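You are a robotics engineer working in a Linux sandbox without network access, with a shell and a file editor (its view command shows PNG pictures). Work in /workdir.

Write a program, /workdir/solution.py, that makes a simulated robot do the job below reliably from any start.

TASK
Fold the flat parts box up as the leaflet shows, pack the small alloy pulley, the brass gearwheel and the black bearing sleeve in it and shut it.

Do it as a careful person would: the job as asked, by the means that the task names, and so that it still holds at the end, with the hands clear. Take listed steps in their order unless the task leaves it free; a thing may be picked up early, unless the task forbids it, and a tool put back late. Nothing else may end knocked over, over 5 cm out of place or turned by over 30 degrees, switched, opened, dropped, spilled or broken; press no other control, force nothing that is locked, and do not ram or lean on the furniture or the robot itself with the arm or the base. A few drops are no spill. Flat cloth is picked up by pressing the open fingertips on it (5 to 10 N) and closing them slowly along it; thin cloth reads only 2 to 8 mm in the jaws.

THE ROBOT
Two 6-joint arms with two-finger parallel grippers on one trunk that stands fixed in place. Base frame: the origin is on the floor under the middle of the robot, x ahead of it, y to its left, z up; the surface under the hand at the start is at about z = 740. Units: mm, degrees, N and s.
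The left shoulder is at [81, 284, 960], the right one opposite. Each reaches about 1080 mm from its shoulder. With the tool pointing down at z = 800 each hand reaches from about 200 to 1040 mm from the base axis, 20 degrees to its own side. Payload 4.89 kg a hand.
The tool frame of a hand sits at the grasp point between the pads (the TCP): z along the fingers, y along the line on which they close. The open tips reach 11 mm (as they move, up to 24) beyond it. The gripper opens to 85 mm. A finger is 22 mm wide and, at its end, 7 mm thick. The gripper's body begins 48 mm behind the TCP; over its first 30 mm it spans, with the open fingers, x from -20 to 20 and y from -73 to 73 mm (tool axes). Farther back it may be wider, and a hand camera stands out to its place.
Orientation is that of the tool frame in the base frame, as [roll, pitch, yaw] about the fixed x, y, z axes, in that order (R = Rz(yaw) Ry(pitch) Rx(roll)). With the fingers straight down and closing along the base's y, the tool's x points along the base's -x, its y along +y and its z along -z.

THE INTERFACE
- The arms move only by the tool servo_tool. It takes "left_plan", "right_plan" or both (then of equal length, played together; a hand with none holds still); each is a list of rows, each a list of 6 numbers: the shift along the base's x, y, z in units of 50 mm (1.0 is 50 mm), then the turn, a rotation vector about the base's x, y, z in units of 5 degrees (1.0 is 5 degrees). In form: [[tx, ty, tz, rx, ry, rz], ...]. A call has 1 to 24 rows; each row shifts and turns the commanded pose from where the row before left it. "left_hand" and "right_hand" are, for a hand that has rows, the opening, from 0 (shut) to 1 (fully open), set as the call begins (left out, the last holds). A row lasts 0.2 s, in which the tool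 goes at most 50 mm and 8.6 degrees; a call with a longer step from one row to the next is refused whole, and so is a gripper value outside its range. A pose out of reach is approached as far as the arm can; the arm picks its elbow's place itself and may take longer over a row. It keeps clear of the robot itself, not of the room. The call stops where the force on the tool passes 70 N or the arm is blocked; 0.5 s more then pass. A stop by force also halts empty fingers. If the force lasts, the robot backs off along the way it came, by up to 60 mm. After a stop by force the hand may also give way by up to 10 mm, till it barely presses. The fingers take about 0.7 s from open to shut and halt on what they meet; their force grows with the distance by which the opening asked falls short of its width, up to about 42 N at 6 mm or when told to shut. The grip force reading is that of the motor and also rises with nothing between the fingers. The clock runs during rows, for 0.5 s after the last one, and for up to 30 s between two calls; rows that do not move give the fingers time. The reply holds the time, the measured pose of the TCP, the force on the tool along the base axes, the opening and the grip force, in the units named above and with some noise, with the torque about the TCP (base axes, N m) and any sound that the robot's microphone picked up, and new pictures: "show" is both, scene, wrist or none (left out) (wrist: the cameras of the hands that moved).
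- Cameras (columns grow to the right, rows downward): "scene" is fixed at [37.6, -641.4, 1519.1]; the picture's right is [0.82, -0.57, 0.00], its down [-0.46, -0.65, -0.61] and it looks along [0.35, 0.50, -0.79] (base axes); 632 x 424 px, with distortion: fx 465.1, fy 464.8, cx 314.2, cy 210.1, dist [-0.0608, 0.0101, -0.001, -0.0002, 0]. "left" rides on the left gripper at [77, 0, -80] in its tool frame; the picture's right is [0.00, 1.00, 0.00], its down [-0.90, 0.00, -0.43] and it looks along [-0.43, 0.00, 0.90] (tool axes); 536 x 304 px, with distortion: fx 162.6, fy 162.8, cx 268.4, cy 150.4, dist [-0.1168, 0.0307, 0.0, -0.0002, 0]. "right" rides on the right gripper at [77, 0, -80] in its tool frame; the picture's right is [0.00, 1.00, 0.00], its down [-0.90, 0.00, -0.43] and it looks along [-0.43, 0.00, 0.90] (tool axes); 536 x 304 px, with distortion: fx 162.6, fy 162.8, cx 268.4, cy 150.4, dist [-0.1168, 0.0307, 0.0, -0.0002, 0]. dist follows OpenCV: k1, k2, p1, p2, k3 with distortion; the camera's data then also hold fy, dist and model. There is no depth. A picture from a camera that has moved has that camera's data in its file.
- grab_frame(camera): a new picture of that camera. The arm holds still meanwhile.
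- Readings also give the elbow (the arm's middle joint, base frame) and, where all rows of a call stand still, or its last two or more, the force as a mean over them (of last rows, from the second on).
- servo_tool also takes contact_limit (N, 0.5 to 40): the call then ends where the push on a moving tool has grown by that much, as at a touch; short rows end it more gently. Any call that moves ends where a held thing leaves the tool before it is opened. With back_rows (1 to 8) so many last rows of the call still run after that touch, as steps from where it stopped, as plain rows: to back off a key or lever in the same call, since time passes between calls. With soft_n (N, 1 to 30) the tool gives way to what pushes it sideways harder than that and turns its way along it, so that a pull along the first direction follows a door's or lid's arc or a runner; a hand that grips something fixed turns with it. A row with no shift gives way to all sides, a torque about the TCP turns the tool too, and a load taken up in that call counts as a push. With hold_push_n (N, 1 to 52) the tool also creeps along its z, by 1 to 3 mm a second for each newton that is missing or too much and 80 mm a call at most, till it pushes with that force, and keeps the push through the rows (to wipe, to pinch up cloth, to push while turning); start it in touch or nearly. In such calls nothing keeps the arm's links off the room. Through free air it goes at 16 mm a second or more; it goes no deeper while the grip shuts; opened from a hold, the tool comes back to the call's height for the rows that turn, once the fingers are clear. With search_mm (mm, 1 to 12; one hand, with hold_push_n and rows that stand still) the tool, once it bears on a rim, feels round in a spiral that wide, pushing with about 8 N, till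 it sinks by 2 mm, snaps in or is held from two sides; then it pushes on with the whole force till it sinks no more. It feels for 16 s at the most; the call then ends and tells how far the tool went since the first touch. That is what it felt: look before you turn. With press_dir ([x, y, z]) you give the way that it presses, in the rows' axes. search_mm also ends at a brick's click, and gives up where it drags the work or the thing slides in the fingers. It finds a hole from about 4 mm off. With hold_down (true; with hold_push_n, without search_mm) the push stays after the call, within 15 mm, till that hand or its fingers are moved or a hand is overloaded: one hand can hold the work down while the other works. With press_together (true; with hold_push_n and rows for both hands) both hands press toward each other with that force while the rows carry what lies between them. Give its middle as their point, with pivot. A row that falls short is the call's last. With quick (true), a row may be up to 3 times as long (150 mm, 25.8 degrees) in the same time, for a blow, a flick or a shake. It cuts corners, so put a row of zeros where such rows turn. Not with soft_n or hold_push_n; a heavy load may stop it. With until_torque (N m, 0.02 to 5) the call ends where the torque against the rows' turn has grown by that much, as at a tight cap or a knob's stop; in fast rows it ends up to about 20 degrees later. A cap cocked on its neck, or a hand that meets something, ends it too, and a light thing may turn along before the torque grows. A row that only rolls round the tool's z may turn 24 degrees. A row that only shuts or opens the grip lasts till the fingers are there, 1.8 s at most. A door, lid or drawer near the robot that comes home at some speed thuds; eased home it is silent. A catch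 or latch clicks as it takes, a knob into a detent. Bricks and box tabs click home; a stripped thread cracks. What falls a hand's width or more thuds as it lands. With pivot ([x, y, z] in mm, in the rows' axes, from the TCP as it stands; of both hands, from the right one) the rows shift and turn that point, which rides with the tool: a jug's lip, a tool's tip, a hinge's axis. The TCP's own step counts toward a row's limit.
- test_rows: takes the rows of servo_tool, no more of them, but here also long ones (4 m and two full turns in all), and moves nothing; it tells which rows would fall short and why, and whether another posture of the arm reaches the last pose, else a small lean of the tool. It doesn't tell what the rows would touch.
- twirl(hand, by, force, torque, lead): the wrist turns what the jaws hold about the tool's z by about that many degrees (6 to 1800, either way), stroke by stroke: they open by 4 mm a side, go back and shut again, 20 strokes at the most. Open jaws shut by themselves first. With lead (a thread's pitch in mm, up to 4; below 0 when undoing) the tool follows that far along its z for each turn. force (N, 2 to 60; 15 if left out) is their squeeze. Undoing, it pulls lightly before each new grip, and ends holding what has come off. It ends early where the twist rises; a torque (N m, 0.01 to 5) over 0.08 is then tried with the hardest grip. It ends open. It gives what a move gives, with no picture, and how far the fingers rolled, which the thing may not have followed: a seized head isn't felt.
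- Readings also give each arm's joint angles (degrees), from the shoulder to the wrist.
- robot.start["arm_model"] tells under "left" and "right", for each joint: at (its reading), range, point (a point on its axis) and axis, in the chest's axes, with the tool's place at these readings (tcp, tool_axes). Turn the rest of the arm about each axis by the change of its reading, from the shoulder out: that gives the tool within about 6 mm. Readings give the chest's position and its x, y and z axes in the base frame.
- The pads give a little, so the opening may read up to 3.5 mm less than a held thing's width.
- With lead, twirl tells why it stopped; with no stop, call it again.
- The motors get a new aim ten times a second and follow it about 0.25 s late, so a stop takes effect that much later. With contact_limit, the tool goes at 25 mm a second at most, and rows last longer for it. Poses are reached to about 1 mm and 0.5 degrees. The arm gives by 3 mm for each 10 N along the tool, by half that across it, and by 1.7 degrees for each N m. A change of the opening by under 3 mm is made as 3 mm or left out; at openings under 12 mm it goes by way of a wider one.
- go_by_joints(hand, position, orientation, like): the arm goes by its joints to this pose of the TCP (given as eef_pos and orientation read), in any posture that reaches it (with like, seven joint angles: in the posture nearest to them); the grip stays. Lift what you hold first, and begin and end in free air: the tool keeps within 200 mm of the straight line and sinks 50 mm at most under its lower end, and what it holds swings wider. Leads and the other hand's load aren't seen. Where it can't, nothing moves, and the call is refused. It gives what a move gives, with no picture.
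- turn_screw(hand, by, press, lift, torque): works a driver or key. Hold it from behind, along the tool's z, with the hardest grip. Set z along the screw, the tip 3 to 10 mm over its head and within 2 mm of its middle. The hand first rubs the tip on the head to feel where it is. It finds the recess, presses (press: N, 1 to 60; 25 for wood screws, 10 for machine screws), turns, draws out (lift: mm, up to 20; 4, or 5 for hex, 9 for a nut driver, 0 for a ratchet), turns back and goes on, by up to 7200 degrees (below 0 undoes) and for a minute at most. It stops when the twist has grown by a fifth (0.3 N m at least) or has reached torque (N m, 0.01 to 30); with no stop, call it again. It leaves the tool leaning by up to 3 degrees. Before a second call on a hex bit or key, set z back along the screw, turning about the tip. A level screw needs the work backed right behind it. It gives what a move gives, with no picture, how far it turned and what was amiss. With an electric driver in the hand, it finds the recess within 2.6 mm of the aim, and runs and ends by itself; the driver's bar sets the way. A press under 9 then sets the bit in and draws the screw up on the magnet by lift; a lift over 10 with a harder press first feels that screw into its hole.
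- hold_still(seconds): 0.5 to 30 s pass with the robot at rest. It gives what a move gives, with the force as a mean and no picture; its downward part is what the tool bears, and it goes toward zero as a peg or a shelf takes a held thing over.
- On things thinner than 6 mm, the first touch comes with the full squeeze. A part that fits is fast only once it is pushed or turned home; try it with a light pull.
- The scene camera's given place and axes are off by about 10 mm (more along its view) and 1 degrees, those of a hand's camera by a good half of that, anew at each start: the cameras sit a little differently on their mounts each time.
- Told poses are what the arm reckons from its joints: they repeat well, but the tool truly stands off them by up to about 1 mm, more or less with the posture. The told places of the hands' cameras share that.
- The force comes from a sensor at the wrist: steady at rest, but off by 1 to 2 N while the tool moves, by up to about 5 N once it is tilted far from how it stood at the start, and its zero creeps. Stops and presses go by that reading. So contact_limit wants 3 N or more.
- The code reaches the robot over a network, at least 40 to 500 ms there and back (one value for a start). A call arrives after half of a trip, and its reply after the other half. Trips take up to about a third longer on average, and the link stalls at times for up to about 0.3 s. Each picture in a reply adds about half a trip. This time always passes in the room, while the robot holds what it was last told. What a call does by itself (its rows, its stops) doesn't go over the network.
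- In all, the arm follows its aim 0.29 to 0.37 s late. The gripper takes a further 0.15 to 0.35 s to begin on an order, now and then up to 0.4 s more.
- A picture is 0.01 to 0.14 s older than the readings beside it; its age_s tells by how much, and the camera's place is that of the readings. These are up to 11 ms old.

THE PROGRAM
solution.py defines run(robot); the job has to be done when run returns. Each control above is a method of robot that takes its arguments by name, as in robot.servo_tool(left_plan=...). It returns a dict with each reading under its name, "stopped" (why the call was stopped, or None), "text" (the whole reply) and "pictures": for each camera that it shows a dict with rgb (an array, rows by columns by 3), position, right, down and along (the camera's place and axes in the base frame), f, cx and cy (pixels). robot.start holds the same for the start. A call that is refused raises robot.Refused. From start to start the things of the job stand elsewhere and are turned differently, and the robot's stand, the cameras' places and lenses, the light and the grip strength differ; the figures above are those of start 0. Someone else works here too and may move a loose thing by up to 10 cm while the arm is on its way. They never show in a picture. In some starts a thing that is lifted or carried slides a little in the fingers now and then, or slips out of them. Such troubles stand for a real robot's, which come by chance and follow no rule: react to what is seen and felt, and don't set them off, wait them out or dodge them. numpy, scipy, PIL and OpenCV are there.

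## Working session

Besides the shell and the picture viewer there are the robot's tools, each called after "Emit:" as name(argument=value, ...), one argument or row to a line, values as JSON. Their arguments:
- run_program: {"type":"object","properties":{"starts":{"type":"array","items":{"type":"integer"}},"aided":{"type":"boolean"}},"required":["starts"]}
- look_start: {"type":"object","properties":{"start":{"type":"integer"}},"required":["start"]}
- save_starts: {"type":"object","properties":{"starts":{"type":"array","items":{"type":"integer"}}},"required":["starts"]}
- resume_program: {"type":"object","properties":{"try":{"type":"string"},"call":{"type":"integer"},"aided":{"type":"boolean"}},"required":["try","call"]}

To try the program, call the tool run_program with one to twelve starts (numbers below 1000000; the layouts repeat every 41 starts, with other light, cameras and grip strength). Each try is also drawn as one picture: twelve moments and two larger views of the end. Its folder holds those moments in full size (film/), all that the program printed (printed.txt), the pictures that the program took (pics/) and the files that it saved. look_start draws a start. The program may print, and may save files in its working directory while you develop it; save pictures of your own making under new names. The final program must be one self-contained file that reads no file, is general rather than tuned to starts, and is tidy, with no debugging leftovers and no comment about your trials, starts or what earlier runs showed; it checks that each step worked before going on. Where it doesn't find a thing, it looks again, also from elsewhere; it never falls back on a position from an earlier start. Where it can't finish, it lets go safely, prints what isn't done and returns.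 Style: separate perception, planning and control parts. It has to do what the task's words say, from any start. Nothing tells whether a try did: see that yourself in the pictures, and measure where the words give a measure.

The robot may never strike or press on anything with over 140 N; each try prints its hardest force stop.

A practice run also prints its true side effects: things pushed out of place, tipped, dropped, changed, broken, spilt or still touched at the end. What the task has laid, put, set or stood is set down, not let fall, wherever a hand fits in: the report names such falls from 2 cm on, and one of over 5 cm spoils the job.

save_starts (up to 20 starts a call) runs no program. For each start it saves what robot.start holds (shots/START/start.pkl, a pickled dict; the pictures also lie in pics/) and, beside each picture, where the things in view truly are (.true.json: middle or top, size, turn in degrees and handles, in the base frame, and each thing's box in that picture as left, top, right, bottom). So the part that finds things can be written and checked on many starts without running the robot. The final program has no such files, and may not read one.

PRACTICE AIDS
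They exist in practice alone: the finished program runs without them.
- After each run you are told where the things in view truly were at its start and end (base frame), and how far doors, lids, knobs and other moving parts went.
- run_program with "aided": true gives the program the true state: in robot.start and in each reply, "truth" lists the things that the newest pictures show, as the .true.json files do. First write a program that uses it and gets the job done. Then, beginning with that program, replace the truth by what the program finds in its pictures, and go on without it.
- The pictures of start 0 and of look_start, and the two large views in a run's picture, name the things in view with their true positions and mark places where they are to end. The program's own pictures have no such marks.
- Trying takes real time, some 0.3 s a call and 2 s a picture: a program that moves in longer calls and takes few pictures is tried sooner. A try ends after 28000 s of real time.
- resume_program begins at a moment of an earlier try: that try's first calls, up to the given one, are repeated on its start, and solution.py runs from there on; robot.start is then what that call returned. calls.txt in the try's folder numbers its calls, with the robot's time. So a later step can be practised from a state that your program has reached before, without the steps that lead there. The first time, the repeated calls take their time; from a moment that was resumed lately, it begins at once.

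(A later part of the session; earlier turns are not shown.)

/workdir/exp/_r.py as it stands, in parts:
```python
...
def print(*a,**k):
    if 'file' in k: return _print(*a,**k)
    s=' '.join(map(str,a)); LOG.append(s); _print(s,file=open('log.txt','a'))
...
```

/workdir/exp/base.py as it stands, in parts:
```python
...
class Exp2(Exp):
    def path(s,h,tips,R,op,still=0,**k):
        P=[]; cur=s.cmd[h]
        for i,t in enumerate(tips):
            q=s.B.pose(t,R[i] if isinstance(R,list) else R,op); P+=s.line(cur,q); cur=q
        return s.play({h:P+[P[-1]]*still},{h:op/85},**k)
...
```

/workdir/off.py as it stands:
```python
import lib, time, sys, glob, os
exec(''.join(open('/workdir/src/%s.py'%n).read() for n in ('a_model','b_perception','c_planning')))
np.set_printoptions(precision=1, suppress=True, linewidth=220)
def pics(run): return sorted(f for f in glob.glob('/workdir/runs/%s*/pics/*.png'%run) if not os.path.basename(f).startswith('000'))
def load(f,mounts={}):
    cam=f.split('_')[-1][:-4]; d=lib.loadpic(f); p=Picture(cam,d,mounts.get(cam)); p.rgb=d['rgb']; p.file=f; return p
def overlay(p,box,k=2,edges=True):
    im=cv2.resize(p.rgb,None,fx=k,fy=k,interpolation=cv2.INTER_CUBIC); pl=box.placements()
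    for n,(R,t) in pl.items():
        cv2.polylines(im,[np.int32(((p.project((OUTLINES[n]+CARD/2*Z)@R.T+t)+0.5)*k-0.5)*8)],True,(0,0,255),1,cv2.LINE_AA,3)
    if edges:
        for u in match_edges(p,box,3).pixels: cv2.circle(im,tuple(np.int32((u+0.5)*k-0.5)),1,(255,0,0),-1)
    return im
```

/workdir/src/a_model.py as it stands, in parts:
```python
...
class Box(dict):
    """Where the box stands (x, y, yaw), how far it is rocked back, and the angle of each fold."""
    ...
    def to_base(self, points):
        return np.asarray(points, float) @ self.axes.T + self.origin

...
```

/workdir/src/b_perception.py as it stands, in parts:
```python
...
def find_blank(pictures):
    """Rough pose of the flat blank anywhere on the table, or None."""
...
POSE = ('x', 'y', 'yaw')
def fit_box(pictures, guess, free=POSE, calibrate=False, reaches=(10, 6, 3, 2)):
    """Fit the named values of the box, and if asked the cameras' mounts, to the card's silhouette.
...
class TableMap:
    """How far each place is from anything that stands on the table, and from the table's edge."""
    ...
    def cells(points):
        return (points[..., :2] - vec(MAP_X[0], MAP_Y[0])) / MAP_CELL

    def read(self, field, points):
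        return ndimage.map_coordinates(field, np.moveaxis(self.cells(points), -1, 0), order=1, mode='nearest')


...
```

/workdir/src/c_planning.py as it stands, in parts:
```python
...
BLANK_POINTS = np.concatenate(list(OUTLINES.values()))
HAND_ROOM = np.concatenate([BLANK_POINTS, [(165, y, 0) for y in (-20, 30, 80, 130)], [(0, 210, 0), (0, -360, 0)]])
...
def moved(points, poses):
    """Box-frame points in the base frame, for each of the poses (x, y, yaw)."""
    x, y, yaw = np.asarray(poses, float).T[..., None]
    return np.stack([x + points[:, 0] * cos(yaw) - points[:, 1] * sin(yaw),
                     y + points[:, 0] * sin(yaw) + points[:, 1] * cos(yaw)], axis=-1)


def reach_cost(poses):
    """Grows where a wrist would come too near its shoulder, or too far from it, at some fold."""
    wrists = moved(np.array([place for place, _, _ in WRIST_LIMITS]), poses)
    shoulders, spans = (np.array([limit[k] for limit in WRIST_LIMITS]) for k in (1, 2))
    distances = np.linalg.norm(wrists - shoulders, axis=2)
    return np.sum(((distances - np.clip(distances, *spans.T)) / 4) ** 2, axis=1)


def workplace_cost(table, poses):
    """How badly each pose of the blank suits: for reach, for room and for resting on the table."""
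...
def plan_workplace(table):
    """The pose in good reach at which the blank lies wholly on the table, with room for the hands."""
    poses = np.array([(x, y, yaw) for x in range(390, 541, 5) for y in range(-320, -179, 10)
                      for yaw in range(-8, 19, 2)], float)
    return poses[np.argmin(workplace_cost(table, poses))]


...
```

```bash
cd /workdir && cat src/a_model.py src/d_control.py
```

```text
"""Fold a flat parts box as its leaflet shows, pack three machined parts in it and shut it.

Units are mm, degrees and N. The box frame has its origin on the table under the middle of the
box's floor, Y toward the front wall, X toward the side farther from the robot and Z up.
"""
import re
from collections import namedtuple
from contextlib import suppress

import cv2
import numpy as np
from scipy import ndimage
from scipy.optimize import least_squares
from scipy.spatial.transform import Rotation

# ======================================================================================
# Geometry and the model of the box
# ======================================================================================

X, Y, Z = np.eye(3)
TABLE_Z = 740.0
CARD = 2.9
HALF_X, HALF_Y = 91.5, 86.6     # hinges of the floor
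WALL = 53.0                     # height of the walls
EAR_Y = 83.0                    # hinges of the ears, and middle of the doubled front wall
INNER_Y, INNER_END = 146.2, 197.4
LID_Y, LID_LENGTH, LID_X = -HALF_Y - WALL, 163.1, 87.0
TUCK_Y = LID_Y - LID_LENGTH
FLAP = 44.8                     # width of the lid's wings and of its tuck
SIDES = {-1: 'near', 1: 'far'}


def vec(*values):
    return np.array(values, float)


def sin(degrees):
    return np.sin(np.radians(degrees))


def cos(degrees):
    return np.cos(np.radians(degrees))


def unit(v):
    return np.asarray(v, float) / np.linalg.norm(v)


def turn(axis, degrees):
    return Rotation.from_rotvec(unit(axis) * np.radians(degrees)).as_matrix()


def wrap(degrees):
    return (degrees + 180) % 360 - 180


Panel = namedtuple('Panel', 'parent hinge outward outline')


def make_panels():
    """The die-cut blank: each panel with its parent, a point of its hinge and its outline."""
    def both(half):
        return half + [(-x, y) for x, y in reversed(half)]

    panels = {
        'floor': Panel(None, None, None, both([(HALF_X, -HALF_Y), (HALF_X, HALF_Y)])),
        'front wall': Panel('floor', (0, HALF_Y), Y, both([(92.5, HALF_Y), (92.5, HALF_Y + WALL)])),
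        'wall top': Panel('front wall', (0, HALF_Y + WALL), Y, both([(92.5, HALF_Y + WALL), (92.5, INNER_Y)])),
        'inner wall': Panel('wall top', (0, INNER_Y), Y,
                            both([(89, INNER_Y), (86, INNER_END), (66, INNER_END), (63, 200.3),
                                  (32, 200.3), (29, INNER_END)])),
        'back wall': Panel('floor', (0, -HALF_Y), -Y, both([(90, -HALF_Y), (90, LID_Y)])),
        'lid': Panel('back wall', (0, LID_Y), -Y, both([(LID_X, LID_Y), (LID_X, TUCK_Y)])),
        'tuck': Panel('lid', (0, TUCK_Y), -Y, both([(82.5, TUCK_Y), (71.3, TUCK_Y - FLAP)])),
    }
    edge = HALF_X + WALL + 0.5
    ear = [(93, EAR_Y), (143.7, EAR_Y), (143.3, 124), (132, 143.3), (93, 143.3)]
    wing = [(0, 5), (8, 6.5), (17, 12.8), (28, 24.6), (38, 41), (FLAP, 59), (FLAP, 139.5), (0, 157)]
    for sx, side in SIDES.items():
        panels[side + ' side'] = Panel('floor', (sx * HALF_X, 0), sx * X, [
            (sx * x, y) for x, y in ((HALF_X, -EAR_Y), (edge, -EAR_Y), (edge, EAR_Y), (HALF_X, EAR_Y))])
        for sy, end in ((1, 'front'), (-1, 'back')):
            panels[f'{side} {end} ear'] = Panel(side + ' side', (0, sy * EAR_Y), sy * Y,
                                                [(sx * x, sy * y) for x, y in ear])
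        panels[side + ' wing'] = Panel('lid', (sx * LID_X, 0), sx * X,
                                       [(sx * (LID_X + x), LID_Y - s) for x, s in wing])
    return panels


PANELS = make_panels()
BACK_HINGE = vec(0, -HALF_Y, CARD / 2)


class Box(dict):
    """Where the box stands (x, y, yaw), how far it is rocked back, and the angle of each fold."""

    def __missing__(self, name):
        return 0.0

    def but(self, changes):
        return Box({**self, **changes})

    @property
    def origin(self):
        return vec(self['x'], self['y'], TABLE_Z)

    @property
    def axes(self):
        return turn(Z, self['yaw'])

    def to_base(self, points):
        return np.asarray(points, float) @ self.axes.T + self.origin

    def from_base(self, points):
        return (np.asarray(points, float) - self.origin) @ self.axes

    def placements(self):
        """For each panel the rotation and shift that take it from the flat blank to the base frame."""
        rock = turn(X, self['rock'])
        placed = {'floor': (self.axes @ rock, self.to_base(BACK_HINGE - rock @ BACK_HINGE))}
        for name, panel in PANELS.items():
            if panel.parent:
                rotation, shift = placed[panel.parent]
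                fold = turn(np.cross(panel.outward, Z), self[name])
                hinge = vec(*panel.hinge, CARD / 2)
                placed[name] = (rotation @ fold, shift + rotation @ (hinge - fold @ hinge))
        return placed


def sample_outlines(spacing=5.0):
    """Points along the panels' outlines: panel names, points, and the outline's direction there."""
    names, points, tangents = [], [], []
    for name, panel in PANELS.items():
        corners = np.array(panel.outline, float)
        for a, b in zip(corners, np.roll(corners, -1, axis=0)):
            count = max(1, round(np.linalg.norm(b - a) / spacing))
            for share in (np.arange(count) + 0.5) / count:
                names.append(name)
                points.append(vec(*(a + (b - a) * share), 0))
                tangents.append(vec(*unit(b - a), 0))
    return np.array(names), np.array(points), np.array(tangents)


def dense_outline(panel, spacing=12.0):
    """Points along a panel's outline, on the flat blank."""
    corners = np.array(panel.outline, float)
    ring = np.concatenate([np.linspace(a, b, int(np.linalg.norm(b - a) / spacing) + 1, endpoint=False)
                           for a, b in zip(corners, np.roll(corners, -1, axis=0))])
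    return np.column_stack([ring, np.zeros(len(ring))])


EDGE_PANEL, EDGE_POINT, EDGE_TANGENT = sample_outlines()
OUTLINES = {name: dense_outline(panel) for name, panel in PANELS.items()}


def place_points(box, panel_names, flat_points):
    """Base-frame places of points given on the flat blank."""
    result = np.empty_like(flat_points)
    for name, (rotation, shift) in box.placements().items():
        chosen = panel_names == name
        result[chosen] = flat_points[chosen] @ rotation.T + shift
    return result


# ======================================================================================
# Control
# ======================================================================================

BASE = Box(x=0.0, y=0.0, yaw=0.0)       # the base frame, raised to the table
ROWS_PER_CALL = 24


class Trouble(Exception):
    """A step could not be done."""


class Overload(Trouble):
    """The robot stopped because the force on a hand passed its limit."""


def finger_reach(opening):
    """How far the fingertips stand out beyond the TCP."""
    return np.interp(opening, [0, 20, 42.8, 60, 72, 85.2], [24, 23.8, 22.2, 19, 15.8, 11])


def between(start, end, count):
    """`count` TCP poses from `start` (left out) to `end`."""
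    (p, axes), (q, end_axes) = start, end
    swing = Rotation.from_matrix(end_axes @ axes.T).as_rotvec()
    return [(p + (q - p) * k / count, Rotation.from_rotvec(swing * k / count).as_matrix() @ axes)
            for k in range(1, count + 1)]


def interpolate(start, end, step, turn_step):
    """TCP poses from `start` (left out) to `end`, at most a step apart."""
    swing = np.degrees(Rotation.from_matrix(end[1] @ start[1].T).magnitude())
    return between(start, end, max(1, int(np.ceil(max(np.linalg.norm(end[0] - start[0]) / step, swing / turn_step)))))


class Arm:
    """One arm. Paths place its working point: the middle of the fingertips, or one pad's tip."""

    def __init__(self, cell, name):
        self.cell, self.name = cell, name
        self.opening = min(85.0, self.gap())
        self.finger = np.zeros(3)
        self.command = self.measured()
        self.zero = np.zeros(3)

    def measured(self):
        reply = self.cell.reply
        return (np.array(reply[self.name + '_eef_pos'], float),
                Rotation.from_euler('xyz', reply[self.name + '_orientation'], degrees=True).as_matrix())

    def gap(self):
        return self.cell.reply[self.name + '_opening']

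    def raw_force(self):
        reply = self.cell.reply
        return np.array(reply.get(self.name + '_mean force', reply[self.name + '_ft_force']), float)

    def force(self):
        """Force on the tool in the box frame."""
        return (self.raw_force() - self.zero) @ self.cell.box.axes

    def torque(self):
        """Torque about the TCP in the box frame (N m)."""
        return np.array(self.cell.reply[self.name + '_moment'], float) @ self.cell.box.axes

    def settle(self):
        """At rest in free air: take out the offsets of the pose and of the force sensor."""
        self.command = self.measured()
        self.zero = self.raw_force()

    def shape(self, opening, finger=(0, 0, 0)):
        """Set the opening for the next move, and the side on which the working finger lies."""
        self.opening, self.finger = opening, np.asarray(finger, float)
        return self

    def tip_offset(self, axes, opening, frame):
        side = np.sign(axes[:, 1] @ frame.axes @ self.finger)
        return axes[:, 2] * finger_reach(opening) + axes[:, 1] * side * opening / 2

    def tip(self):
        position, axes = self.measured()
        return self.cell.box.from_base(position + self.tip_offset(axes, self.gap(), self.cell.box))

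    def poses(self, path, still=0, step=45, turn_step=8, frame=None):
        frame = frame or self.cell.box
        poses = [self.command]
        for point, axes in path:
            axes = frame.axes @ axes
            end = (frame.to_base(point) - self.tip_offset(axes, self.opening, frame), axes)
            poses += interpolate(poses[-1], end, step, turn_step)
        return poses[1:] + [poses[-1]] * still

    def move(self, *path, still=0, step=45, turn_step=8, frame=None, **options):
        return self.cell.play({self: self.poses(path, still, step, turn_step, frame)}, **options)

    def shift(self, by, still=0, step=45, **options):
        position, axes = self.command
        poses = interpolate(self.command, (position + self.cell.box.axes @ by, axes), step, 8)
        return self.cell.play({self: poses + poses[-1:] * still}, **options)

    def lever(self, by, shift):
        """Turn a little about the TCP (a rotation vector in the box frame) while shifting it."""
        (position, axes), frame = self.command, self.cell.box.axes
        end = position + frame @ shift, Rotation.from_rotvec(frame @ np.radians(by)).as_matrix() @ axes
        return self.cell.play({self: interpolate(self.command, end, 5, 2) + [end] * 3})

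    def rise(self, height):
        """Poses that take the hand straight up and let it come to rest."""
        poses = interpolate(self.command, (self.command[0] + height * Z, self.command[1]), 30, 8)
        return poses + poses[-1:] * 2

    def grip(self, opening):
        """Move only the fingers."""
        self.opening = opening
        return self.cell.play({self: [self.command] * 5})

    def rows(self, poses):
        rows, (position, axes) = [], self.command
        for next_position, next_axes in poses:
            swing = np.degrees(Rotation.from_matrix(next_axes @ axes.T).as_rotvec())
            rows.append([float(v) for v in (*(next_position - position) / 50, *swing / 5)])
            position, axes = next_position, next_axes
        return rows

    def touch_down(self, depth=25):
        """Go down till the fingers touch; tells whether they did."""
        self.settle()
        return bool(self.shift(-depth * Z, step=3, contact_limit=3.5))

    def hold_down(self, point, axes, force=46):
        self.shape(0).move((point + 130 * Z, axes), (point + 18 * Z, axes), still=3)
        self.bear_down(force)

    def bear_down(self, force):
        """Pin the card just below to the table, without pushing it sideways."""
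        if not self.touch_down():
            raise Trouble('the hand did not meet the card that it was to hold down')
        self.shift(-force / 6 * Z, still=3)
        for _ in range(12):
            excess = self.force() - force * Z
            if np.linalg.norm(excess[:2]) < 2 and abs(excess[2]) < 3:
                return
            self.shift(np.clip(excess / vec(5, 5, 2.8), -5, 5), still=3)
        if self.force()[2] < force * 0.7:
            raise Trouble('the hand could not press the card down')


class Cell:
    """The robot with its cameras, and the box as last seen."""

    def __init__(self, robot):
        self.robot, self.reply = robot, robot.start
        self.box = BASE
        self.mounts = {}
        self.sounds = []
        self.left, self.right = Arm(self, 'left'), Arm(self, 'right')

    def take(self, reply):
        self.reply = reply
        self.sounds += re.findall(r'heard: (.*)', reply['text'])
        if 'passed its limit' in (reply['stopped'] or ''):
            self.drop_aims()
            raise Overload('the force on a hand passed its limit')

    def drop_aims(self):
        """After a stop both arms aim at where they stand. Returns the aims that they had."""
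        aims = {arm: arm.command for arm in (self.left, self.right)}
        for arm in aims:
            arm.command = arm.measured()
        return aims

    def wait(self, seconds):
        self.take(self.robot.hold_still(seconds=seconds))

    def look(self, camera):
        data = self.robot.grab_frame(camera=camera)['pictures'][camera]
        return Picture(camera, data, self.mounts.get(camera))

    def play(self, paths, carrying=False, **options):
        """Play TCP poses on one arm or both; returns why that ended early (a touch, a lost part)."""
        count = max(len(poses) for poses in paths.values())
        paths = {arm: poses + poses[-1:] * (count - len(poses)) for arm, poses in paths.items()}
        done = restarts = 0
        while done < count:
            call = dict(options)
            for arm, poses in paths.items():
                call[arm.name + '_plan'] = arm.rows(poses[done:done + ROWS_PER_CALL])
                call[arm.name + '_hand'] = float(min(1, arm.opening / 85))
            self.take(self.robot.servo_tool(**call))
            stop = self.reply['stopped']
            if not stop:
                done = min(count, done + ROWS_PER_CALL)
                for arm, poses in paths.items():
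                    arm.command = poses[done - 1]
                if 'out of reach' in self.reply['text']:
                    self.check_reach(paths)
                continue
            aims = self.drop_aims()
            if 'as was asked' in stop or (carrying and 'left the tool' in stop):
                return stop
            if 'left the tool' not in stop or restarts > 8:
                raise Trouble(stop)
            # Card that gives between the fingers ends a call too, and both arms then drop their aims.
            # Where it keeps doing so, the pinch is eased.
            for arm in paths:
                if restarts > 4 and arm.name + ' hand' in stop:
                    arm.opening = max(arm.opening, arm.gap()) + 3
            row = re.search(r'row (\d+)', stop)
            done = min(count - 1, done + (int(row.group(1)) - 1 if row else 0))
            rest = {arm: paths[arm][done:] if arm in paths else [aims[arm]] for arm in aims}
            rest = {arm: interpolate(arm.command, poses[0], 45, 8) + poses[1:] for arm, poses in rest.items()}
            count = max(len(poses) for poses in rest.values())
            paths = {arm: poses + poses[-1:] * (count - len(poses)) for arm, poses in rest.items()}
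            done, restarts = 0, restarts + 1
        return None

    def check_reach(self, arms):
        for arm in arms:
            if np.linalg.norm(arm.measured()[0] - arm.command[0]) > 25:
                arm.command = arm.measured()
                raise Trouble(f'the {arm.name} arm cannot reach that far')
```

```bash
cd /workdir && cat > tq1.py <<'EOF'
exec(open('off.py').read())
fs=pics('077_start1062')
names=[os.path.basename(f) for f in fs]
print(names)
EOF
python3 tq1.py; ls runs/077_start1062 runs/077_start1062/film; sed -n 230,660p src/e_job.py
```

```text
['003_right.png', '006_right.png', '008_right.png', '011_right.png', '015_left.png', '017_left.png', '020_left.png', '025_left.png', '026_right.png', '041_right.png', '043_right.png', '046_right.png', '048_right.png', '052_left.png', '055_left.png', '057_left.png', '063_left.png', '064_right.png', '076_right.png', '078_right.png', '080_right.png', '083_right.png', '086_left.png', '089_left.png', '091_left.png', '096_left.png', '097_right.png', '108_right.png', '110_right.png', '112_right.png', '115_right.png', '118_left.png', '120_left.png', '123_left.png', '128_left.png', '129_right.png', '139_right.png', '142_right.png', '144_right.png', '146_right.png', '149_left.png', '152_left.png', '154_left.png', '159_left.png', '160_right.png', '170_right.png', '172_right.png', '174_right.png', '177_right.png', '180_left.png', '182_left.png', '184_left.png', '189_left.png', '190_right.png', '200_right.png', '202_right.png', '205_right.png', '207_right.png', '210_left.png', '212_left.png', '214_left.png', '219_left.png', '220_right.png']
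runs/077_start1062:
calls.txt
film
film.png
pics
printed.txt
solution.py

runs/077_start1062/film:
00_0s.png
01_20s.png
02_56s.png
03_74s.png
04_101s.png
05_128s.png
06_176s.png
07_214s.png
08_269s.png
09_320s.png
10_402s.png
11_456s.png
            if not relocate(cell, arm, views, folds, {name: np.arange(-35, 96, 10)}):
                raise Trouble(f'the box was lost from sight while its {name} was folded')
            if cell.box[name] > 50:
                break
        else:
            raise Trouble(f'the {name} does not stay folded')


def fold_front_ears(cell):
    """Leaflet step 3."""
    fold_ears(cell, cell.left, 'front', FRONT_VIEWS)


def bend_inner_wall(cell):
    """Leaflet step 4: raise the front wall by the inner wall, and bend that down over the ears."""
    arm = cell.left
    arm.shape(0).move(RAISE_FRONT[0], still=3)
    arm.move(*RAISE_FRONT[1:], step=10, still=10)
    trace('  wall up', arm)
    for pose in BEND_INNER:
        arm.move(pose, step=8, still=2)
        trace('  bend', arm)
        if arm.force()[2] > (17 if arm.tip()[2] < 52 else 28):
            break
    cell.wait(3)
    arm.move(*LEAVE_INNER, step=20)


def pinch_front_wall(cell):
    """Stand the sprung-back wall up and close the jaws on it; tells whether it doubled between them."""
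    arm, path = cell.left, plan_stand_wall()
    arm.shape(85, Y).move(*path[:3], still=2)
    arm.settle()
    arm.move(*path[3:], still=2)
    for lean, height, opening in CLOSE_ON_WALL:
        arm.shape(opening, Y).move((vec(0, 89.3, height), tool(-X, lean, Y)), step=6, turn_step=4, still=2)
        trace('  close', arm)
        if arm.gap() > opening + 8:
            arm.shape(85, Y).move((vec(0, 115, 45), tool(-X, lean, Y)), step=6, still=3)
            arm.move(path[0])
            return False
    return True


def click_front_wall(cell):
    """Leaflet step 5: press the top of the wall down with the palm till its tabs click into the floor.

    The pinch keeps the tabs over their slots. As the pads then cannot slide, the hand levers about them.
    """
    arm = cell.left
    arm.shape(12).move((WALL_GRIP + 4 * Z, tool(-X)), (PALM_GRIP + 6 * Z, PALM_AXES), turn_step=4, still=3)
    trace('  leaned', arm)
    arm.zero, free_torque, heard = arm.raw_force(), arm.torque(), len(cell.sounds)
    for _ in range(7):
        arm.shift(-3 * Z, still=3)
        if arm.force()[2] > 12:
            break
    arm.grip(0)
    trace('  pinched', arm)
    for push in np.minimum(42, np.arange(30, 66, 3)):
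        arm.lever(1.5 * Y, np.clip((arm.force() - vec(0, 5, push)) / vec(10, 10, 3.5), -5, 3))
        twist = (free_torque - arm.torque())[1]
        trace('  lever', arm, twist)
        if ' '.join(cell.sounds[heard:]).count('click') > 1 or twist > 5:
            break
    arm.lever(-1.7 * twist * Y, (arm.force()[2] - 5) / 2.7 * Z)
    trace('  eased', arm)


def flatten_wall_top(cell):
    """With the pinch loosened, the palm presses the top of the wall level and lets its creases set."""
    arm = cell.left
    arm.grip(14)
    trace('  loose', arm)
    for _ in range(8):
        arm.shift(np.clip((arm.force()[2] - 52) / 3.2, -5, 0) * Z, still=3)
        trace('  flatten', arm)
        if arm.force()[2] > 46:
            break
    cell.wait(3)
    arm.shift(arm.force()[2] / 2.7 * Z, step=5, still=2)


def leave_front_wall(cell):
    """Open the jaws and draw them off the wall."""
    arm = cell.left
    arm.grip(40)
    arm.move((PALM_GRIP + 12 * Z, PALM_AXES), (WALL_GRIP + 50 * Z, tool(-X, 30, X)), (WALL_GRIP + 95 * Z, tool(-X)),
             still=2)
    arm.settle()


LOCKED_FRONT = {'front wall': 89.5, 'wall top': 84, 'inner wall': 96, 'near side': 89.4, 'far side': 89.4,
                'near front ear': 89.5, 'far front ear': 89.5}


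def fold_front(cell):
    """Leaflet steps 4 and 5."""
    cell.left.shape(85).move((vec(0, 160, 120), tool(-X)))
    raise_flap(cell.left, INNER_FLAP, 62)
    bend_inner_wall(cell)
    pinned = cell.box
    for _ in range(4):
        cell.box = pinned
        if cell.right.force()[2] < 20:
            let_go(cell.right)
            pin_floor(cell)
        if not pinch_front_wall(cell):
            bend_inner_wall(cell)
            continue
        with suppress(Overload):
            click_front_wall(cell)
            flatten_wall_top(cell)
        leave_front_wall(cell)
        cell.box = pinned.but(LOCKED_FRONT)
        cell.left.shape(0).move((vec(0, 120, 140), tool(-X)))
        seen = relocate(cell, cell.left, FRONT_VIEWS, ['front wall'], {'front wall': np.arange(30, 95, 4)})
        if seen and cell.box['front wall'] > 82:
            cell.box = cell.box.but(LOCKED_FRONT)
            return
    raise Trouble('the inner wall did not click into the floor')


def fold_back_ears(cell):
    """Leaflet step 6. The left hand pins the floor."""
    let_go(cell.right)
    cell.right.move((vec(0, -300, 190), tool(-Y)))
    cell.left.hold_down(vec(0, 15, 0), tool(Y, 25, Y), 35)
    views = [(vec(0, -190, 130), tool(-Y)), (vec(0, -230, 180), tool(-Y))]
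    if not relocate(cell, cell.right, views):
        raise Trouble('the box was lost from sight')
    fold_ears(cell, cell.right, 'back', views)
    let_go(cell.left)
    rest(cell.left)


TOP_VIEWS = [(vec(-10, -60, 210), tool(-X)), (vec(0, -140, 230), tool(-Y))]


def fold_back_wall(cell):
    """Leaflet step 7: rock the tray back by its front wall, so that the table folds the back wall up."""
    arm, axes = cell.right, tool(-X)
    for _ in range(3):
        arm.shape(45).move((WALL_GRIP + 130 * Z, axes), (WALL_GRIP, axes), still=2)
        arm.settle()
        arm.grip(0)
        trace('  pinch', arm)
        if 6 < arm.gap() < 16:
            up = [rocked(WALL_GRIP, axes, a) for a in range(0, 91, 5)]
            if not arm.move(*[(point - 2 * Z, a) for point, a in up], still=2, carrying=True):
                trace('  tipped', arm)
                cell.wait(4)
                arm.move(*up[::-1], still=2, carrying=True)
        arm.grip(45)
        arm.shift(130 * Z)
        cell.box = cell.box.but({'back wall': 35})
        arm.shape(0)
        if not relocate(cell, arm, TOP_VIEWS, ['back wall'], {'back wall': np.arange(0, 61, 4)}):
            raise Trouble('the box was lost from sight while its back wall was folded')
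        if cell.box['back wall'] > 24:
            return
    raise Trouble('the back wall does not stay folded')


def fold_lid_flaps(cell):
    """Leaflet step 8: the left hand rocks the lid down onto the table, the right one folds its flaps."""
    left, right = cell.left, cell.right
    right.shape(0).move((vec(0, -420, 230), tool(-Y)))
    slope, point, axes = cell.box['back wall'], vec(0, -216, CARD), tool(Y, 26, Y)
    arc = [(rocked(point + 6 * Z, axes, -a)[0], axes) for a in np.linspace(slope + 8, 4, 9)]
    left.shape(0).move((vec(0, 60, 230), tool(Y)), (arc[0][0] + 100 * Z, axes), arc[0], still=2)
    left.move(*arc, step=10, still=2)
    left.bear_down(46)
    trace('held', left)
    cell.box = cell.box.but({'rock': slope})
    if not relocate(cell, right, BACK_VIEWS, ['rock']):
        raise Trouble('the box was lost from sight as its lid was pressed down')
    for flap in WING_FLAPS:
        fold_flap(cell, right, flap, BACK_VIEWS, 91)
    fold_flap(cell, right, TUCK_FLAP, BACK_VIEWS, 60)

    tuck = cell.box['tuck'] = min(cell.box['tuck'], SPRUNG_TUCK)
    grip, grip_axes = flap_point(TUCK_FLAP, 18 * cos(tuck), 18 * sin(tuck)), tool(-X, 90 - tuck, -Y)
    right.shape(36).move((grip - 90 * grip_axes[:, 2], grip_axes), (grip, grip_axes), still=2)
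    right.grip(0)
    trace('  tuck pinched', right)
    left.shift(25 * Z, step=8)
    left.move((vec(0, -170, 200), axes), (vec(0, 60, 260), tool(Y)), still=2)
    left.settle()
    rest(left)
    right.move(*[rocked(grip, grip_axes, -a) for a in [*np.linspace(0, slope + 14, 10), slope + 2]], step=10,
               still=2)
    trace('  righted', right)
    right.grip(36)
    right.shift(100 * Z)
    cell.box = cell.box.but({'rock': 0, 'back wall': slope})
    right.shape(0)
    if not relocate(cell, right, TOP_VIEWS, ['back wall'], {'back wall': np.arange(10, 61, 4)}):
        raise Trouble('the box was not set upright again')


TRAY_VIEWS = [(vec(0, -20, 150), tool(Y)), (vec(0, -35, 200), tool(Y)), (vec(60, 0, 170), tool(-X))]
SEARCH_VIEWS = ([(vec(460, y, 210), tool(Y)) for y in (-150, 10, 170, 330, 450)]
                + [(vec(400, 190, 210), tool(-X)), (vec(580, 190, 230), tool(-X)), (vec(560, -130, 230), tool(-X))])


def look_around(cell, arm, middle, half, floor=0.0):
    """The parts that a hand's camera shows within `half` of a place."""
    x, y, _ = middle
    sightings = find_parts(cell.look(arm.name), (x - half, x + half), (y - half, y + half), floor)
    trace('parts', *[(s.part.name[:5], s.place[:2], round(s.score, 2)) for s in sightings])
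    return sightings


def in_tray(cell, sighting):
    return bool(np.all(np.abs(cell.box.from_base(sighting.place)[:2]) < vec(HALF_X, HALF_Y)))


def near_any(sighting, others):
    return any(np.linalg.norm((sighting.place - other.place)[:2]) < 15 for other in others)


def look_into_tray(cell, expected):
    """Find the tray anew, and the parts in it; with fewer than expected, look again from elsewhere."""
    arm, inside = cell.left, []
    arm.shape(GRIP_OPENING)
    if not relocate(cell, arm, TRAY_VIEWS):
        raise Trouble('the box was lost from sight while it was packed')
    for view in TRAY_VIEWS:
        arm.move(view, still=2)
        inside += [seen for seen in look_around(cell, arm, cell.box.origin, 130, CARD)
                   if in_tray(cell, seen) and not near_any(seen, inside)]
        if len(inside) >= expected:
            break
    return inside


def parts_on_table(cell):
    """Go from view to view over the table; yields each part that is seen beside the box."""
    for view in SEARCH_VIEWS:
        cell.left.shape(GRIP_OPENING).move(view, still=2, frame=BASE)
        for sighting in look_around(cell, cell.left, vec(470, view[0][1], 0), 340):
            if not in_tray(cell, sighting):
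                yield sighting


def pick(cell, target, packed):
    """Look at a part from close by and grip it. Returns it as seen there, or None."""
    arm, inside = cell.left, in_tray(cell, target)
    for _ in range(3):
        view = BASE.from_base(target.place) + vec(35, 0, 85), part_tool(target.place)
        arm.shape(GRIP_OPENING).move(view, still=2, frame=BASE)
        near = [seen for seen in look_around(cell, arm, target.place, 150, CARD * inside)
                if in_tray(cell, seen) == inside and not near_any(seen, packed)]
        if not near:
            return None
        last, target = target, min(near, key=lambda seen: np.linalg.norm(seen.place - target.place))
        if near_any(target, [last]):
            break
    axes = plan_pick(target, obstacles(cell.box, packed + [seen for seen in near if seen is not target]), cell.box)
    top = BASE.from_base(target.place)
    arm.move((top + 55 * Z, axes), (top + 8 * Z, axes), still=2, frame=BASE)
    arm.settle()
    tip_height = 9 + 11 * np.linalg.norm(axes[:2, 2])
    if not arm.move((top + (tip_height - PART_HEIGHT) * Z, axes), step=5, frame=BASE, contact_limit=4):
        arm.grip(0)
        trace('  gripped', arm)
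        if 36 < arm.gap() < 57:
            return target
        arm.grip(GRIP_OPENING)
    arm.shift(90 * Z)
    return None


def carry_in(cell, held, others):
    """Carry the part low to the box, over its front wall, and set it down. Returns where, or None."""
    arm, box = cell.left, cell.box
    position, axes = arm.command
    start = position + finger_reach(0) * axes[:, 2]
    end, end_axes = plan_place(held.part, axes, others, box)
    over, gate = WALL + CARD + 16, box.to_base((0, HALF_Y + 75, 0))

    def at(place, height):
        return vec(*place[:2], height)

    if in_tray(cell, held):
        path = [(at(start, 28), axes)]
    else:
        path = [(at(start, 30), axes), (at(gate, 30), end_axes), (at(gate, over), end_axes),
                (at(box.to_base((0, 40, 0)), over), end_axes), (at(end, 45), end_axes)]
    lost = arm.move(*path, (at(end, 28), end_axes), step=25, still=2, frame=BASE, carrying=True)
    trace('  carried', arm)
    if not lost and arm.gap() > 36:
        arm.settle()
        arm.shift(-28 * Z, step=4, contact_limit=3.5, carrying=True)
        trace('  down', arm)
    placed = not lost and arm.gap() > 36 and arm.tip()[2] < 16
    arm.grip(2 * held.part.radius + 10)
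    arm.shift(110 * Z)
    return held._replace(place=at(end, TABLE_Z + CARD + PART_HEIGHT)) if placed else None


def pack_parts(cell):
    """Set the parts down in the box one by one. One that has slipped and fallen in is set down anew."""
    rest(cell.right)
    cell.left.shape(GRIP_OPENING).move((vec(0, 150, 200), tool(Y)))
    packed, strays, fallen = [], [], []
    for _ in range(12):
        held = next(filter(None, (pick(cell, seen, packed) for seen in fallen or parts_on_table(cell))), None)
        placed = held and carry_in(cell, held, packed + [seen for seen in strays if not near_any(seen, [held])])
        if not held and not fallen and len(packed + strays) >= len(PARTS):
            return
        packed += [placed] if placed else []
        slipped = bool(held and not placed)
        inside = look_into_tray(cell, min(len(packed) + slipped, len(PARTS)))
        strays = [seen for seen in inside if not near_any(seen, packed)]
        fallen = strays if slipped else []
        if len(packed) >= len(PARTS) and len(inside) >= len(PARTS) and not fallen:
            return
    raise Trouble('not all the parts could be found and packed')


def swing_lid_over(cell):
    """The right hand pushes the lid up and over; the left one keeps the box from sliding away."""
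    left, right = cell.left, cell.right
    stop, axes = vec(0, HALF_Y + 6, 42), tool(-X, 55, Y)
    left.shape(0).move((vec(0, 170, 180), tool(-X)), (stop + vec(0, 40, 50), axes), (stop + 20 * Y, axes), (stop, axes))
    start = min(34, cell.box['back wall']) - 10
    right.shape(0).move((vec(0, -400, 230), tool(-X)), (vec(0, -400, 180), tool(-X, 75, -Y)),
                        (vec(0, -350, 90), tool(-X, 75, -Y)), plan_lid_push(start, 0), still=2)
    right.settle()
    right.move(*[plan_lid_push(a, 0) for a in np.linspace(start, 90, 12)],
               *[plan_lid_push(90, a) for a in np.linspace(10, 50, 9)], still=2)
    trace('  lid 50', left, right)
    left.move((vec(0, 150, 70), axes), (vec(0, 160, 120), tool(-X, 65, Y)))
    right.move(*[plan_lid_push(90, a) for a in (55, 60, 66)], still=2)


def guide_tuck_in(cell):
    """The left hand bends the sprung tuck behind the front wall as the right one lowers the lid."""
    left, right, tuck = cell.left, cell.right, cell.box['tuck']
    point, axes = plan_tuck_push(66, tuck - 8, 33)
    left.move((point + vec(0, 25, 15), axes), (point, axes), still=2)
    steps = [(67, a, 33) for a in np.linspace(tuck, 108, 7)]
    steps += [(69, 108, 33), (71, 108, 33), (73, 107, 33), (75, 106, 30), (77, 104, 26), (79, 102, 20)]
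    cell.play({left: left.poses([plan_tuck_push(*step) for step in steps], still=2),
               right: right.poses([plan_lid_push(90, step[0]) for step in steps])})
    trace('  tuck in', left, right)
    left.shift(vec(0, 45, 25))
    left.move((vec(0, 230, 200), tool(-X, 30, Y)))


def press_lid_home(cell):
    """Press the lid down level, hold it there and lift the hand off."""
    right = cell.right
    for lid in (84, 87, 88.7):
        right.move(plan_lid_push(90, lid), step=5, still=3)
        trace('  lid', lid, right)
        if right.force()[2] > 12:
            break
    cell.wait(4)
    right.shift(15 * Z, step=5)
    right.shift(vec(0, -40, 150))


# Seen low from behind, a lid that stands ajar shows over the front wall.
LID_VIEWS = [(vec(0, -180, 130), tool(-Y, 35, -Y)), (vec(0, -200, 170), tool(-Y, 25, -Y))]


def shut_lid(cell):
    """Leaflet step 9. The tuck's spring against the front wall keeps the lid shut."""
    sprung_tuck = cell.box['tuck']
    for _ in range(3):
        cell.box = cell.box.but({'tuck': sprung_tuck})
        swing_lid_over(cell)
        guide_tuck_in(cell)
        press_lid_home(cell)
        cell.right.shape(85).move((vec(0, -210, 230), tool(-Y, 15, -Y)))
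        cell.wait(4)
        cell.box = cell.box.but({'back wall': 88, 'lid': 92, 'tuck': 86})
        seen = relocate(cell, cell.right, LID_VIEWS, ['lid'], {'lid': np.arange(76, 97, 4)})
        if seen and cell.box['lid'] > 87:
            return
    raise Trouble('the lid does not stay shut')


def release(arm):
    """Set down or let go of what the hand holds, and lift it off the work."""
    arm.command = arm.measured()
    if arm.opening < 13 and arm.gap() > 1.5:
        if arm.gap() > 36:
            arm.touch_down(70)
        arm.grip(arm.gap() + 15)
    arm.shift(60 * Z)


STEPS = [
    (lay_out_blank, 'laying the blank out'),
    (fold_sides, 'folding the sides up'),
    (fold_front_ears, 'folding the front ears in'),
    (fold_front, 'folding and locking the front wall'),
    (fold_back_ears, 'folding the back ears in'),
    (fold_back_wall, 'folding the back wall up'),
    (fold_lid_flaps, "folding the lid's wings and tuck"),
    (pack_parts, 'packing the pulley, the gearwheel and the sleeve'),
    (shut_lid, 'shutting the lid'),
]


def run(robot):
    """Do the steps in turn; whatever comes of them, end with both hands clear."""
    cell = Cell(robot)
    for number, (step, _) in enumerate(STEPS):
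        try:
            step(cell)
        except (Trouble, robot.Refused) as trouble:
            print(f'Stopped: {trouble}. Not done: {"; ".join(name for _, name in STEPS[number:])}.')
            break
    else:
        print('The box is folded, packed and shut.')
    for action in (release, rest):
        for arm in sorted((cell.left, cell.right), key=lambda arm: -arm.measured()[0][2]):
            try:
                action(arm)
            except (Trouble, robot.Refused) as trouble:
                print(f'The {arm.name} hand could not be taken clear: {trouble}.')
```

```bash
cd /workdir && cat > tq1.py <<'EOF'
exec(open('off.py').read())
fs=pics('077_start1062')
ims=[]
for r in range(7):
    P=[load(f) for f in fs[9*r:9*r+7]]
    rough=find_blank(P)
    fit=fit_box(P,rough,calibrate=True,reaches=(14,8,4,2,2))
    table=TableMap(P,fit.box)
    goal=plan_workplace(table)
    pose=[fit.box[n] for n in POSE]
    here,there=workplace_cost(table,[pose,goal])
    def parts(p):
        p=np.array([p],float)
        return np.round([table.read(table.to_things, moved(HAND_ROOM, p)).min(), table.read(table.to_edge, moved(BLANK_POINTS, p)).min(), reach_cost(p)[0]],1)
    P2=[load(f,fit.mounts) for f in fs[9*r+7:9*r+9]]
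    f2=fit_box(P2,fit.box)
    print(r,np.array(pose),round(fit.agreement,2),fit.count,'goal',goal,round(here,1),round(there,1),parts(pose),parts(goal),'| look',np.array([f2.box[n] for n in POSE]),round(f2.agreement,2))
    im=np.zeros(table.bare.shape+(3,),np.uint8); im[table.bare]=(0,120,0); im[table.things]=(255,0,0); im[(table.to_edge>0)&(table.to_edge<6)]=(255,255,255)
    for b,c in ((fit.box,(255,255,0)),(Box(zip(POSE,goal)),(0,200,255))):
        for q in table.cells(b.to_base(HAND_ROOM)): cv2.circle(im,(int(q[1]),int(q[0])),0,c,-1)
    ims.append(cv2.resize(im[::-1,::-1],None,fx=1.5,fy=1.5,interpolation=cv2.INTER_NEAREST))
ims.append(ims[0]*0)
cv2.imwrite('v/m.png',np.vstack([np.hstack(ims[i:i+2]) for i in range(0,8,2)])[...,::-1])
EOF
python3 tq1.py
```

```text
0 [ 520.9 -147.3   13.4] 0.72 1586 goal [ 475. -260.    2.] 63.6 1.7 [10.2 44.7  0. ] [61.9 19.2  0. ] | look [ 521.4 -147.    13.5] 0.87
1 [ 482.8 -247.6    2.9] 0.94 1586 goal [ 470. -260.    0.] 42.6 2.8 [ 9.7 25.4  0. ] [32.1 17.   0. ] | look [ 483.  -247.1    3.1] 0.89
2 [ 471.8 -259.8    0.7] 0.95 1568 goal [ 485. -200.    6.] 36.3 6.6 [11.6 17.8  0. ] [35.6 21.5  0. ] | look [ 471.2 -259.6    0.7] 0.79
3 [ 483.4 -219.9    4.8] 0.85 1606 goal [ 485. -200.    6.] 38.0 7.1 [11.7 22.3  0. ] [32.3 21.5  0. ] | look [ 483.6 -219.3    4.8] 0.92
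4 [ 486.2 -205.7    5.8] 0.79 1609 goal [ 475. -260.    2.] 6.0 1.7 [54.  23.2  0. ] [63.9 19.2  0. ] | look [ 485.7 -205.3    5.8] 0.84
5 [ 478.  -252.3    2.5] 0.96 1580 goal [ 485. -220.    6.] 45.9 4.7 [ 8.5 21.4  0. ] [32.6 21.5  0. ] | look [ 477.8 -251.6    2.7] 0.95
6 [ 490.  -230.8    5.6] 0.92 1634 goal [ 475. -260.    2.] 4.2 1.7 [53.5 27.4  0. ] [62.8 19.2  0. ] | look [ 490.4 -230.4    5.7] 0.96
```

View /workdir/v/m.png

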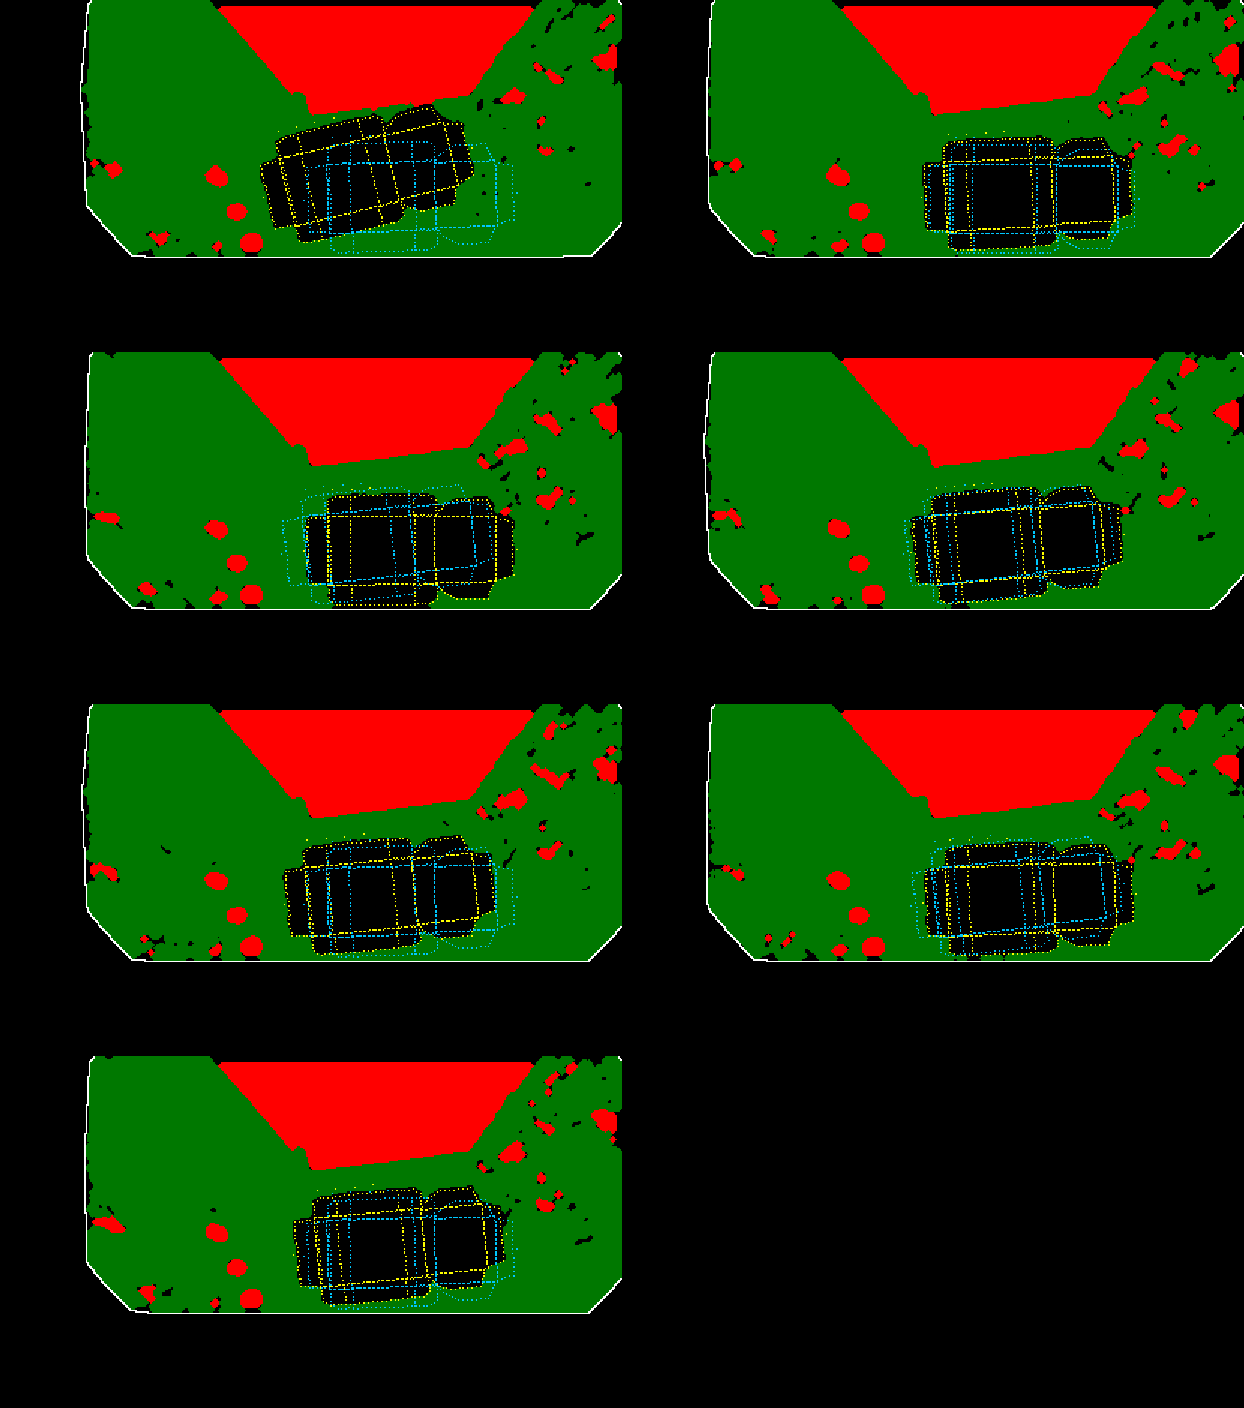

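```bash
cd /workdir && cp v/m.png v/maps.png && cd runs/077_start1062/pics && python3 - <<'EOF'
import cv2,numpy as np
fs=['076_right.png', '078_right.png', '080_right.png', '083_right.png', '086_left.png', '089_left.png', '091_left.png','096_left.png']
ims=[cv2.resize(cv2.imread(f),None,fx=1.4,fy=1.4) for f in fs]
cv2.imwrite('/workdir/v/p.png',np.vstack([np.hstack(ims[i:i+2]) for i in range(0,8,2)]))
EOF
```

```text
(no output)
```

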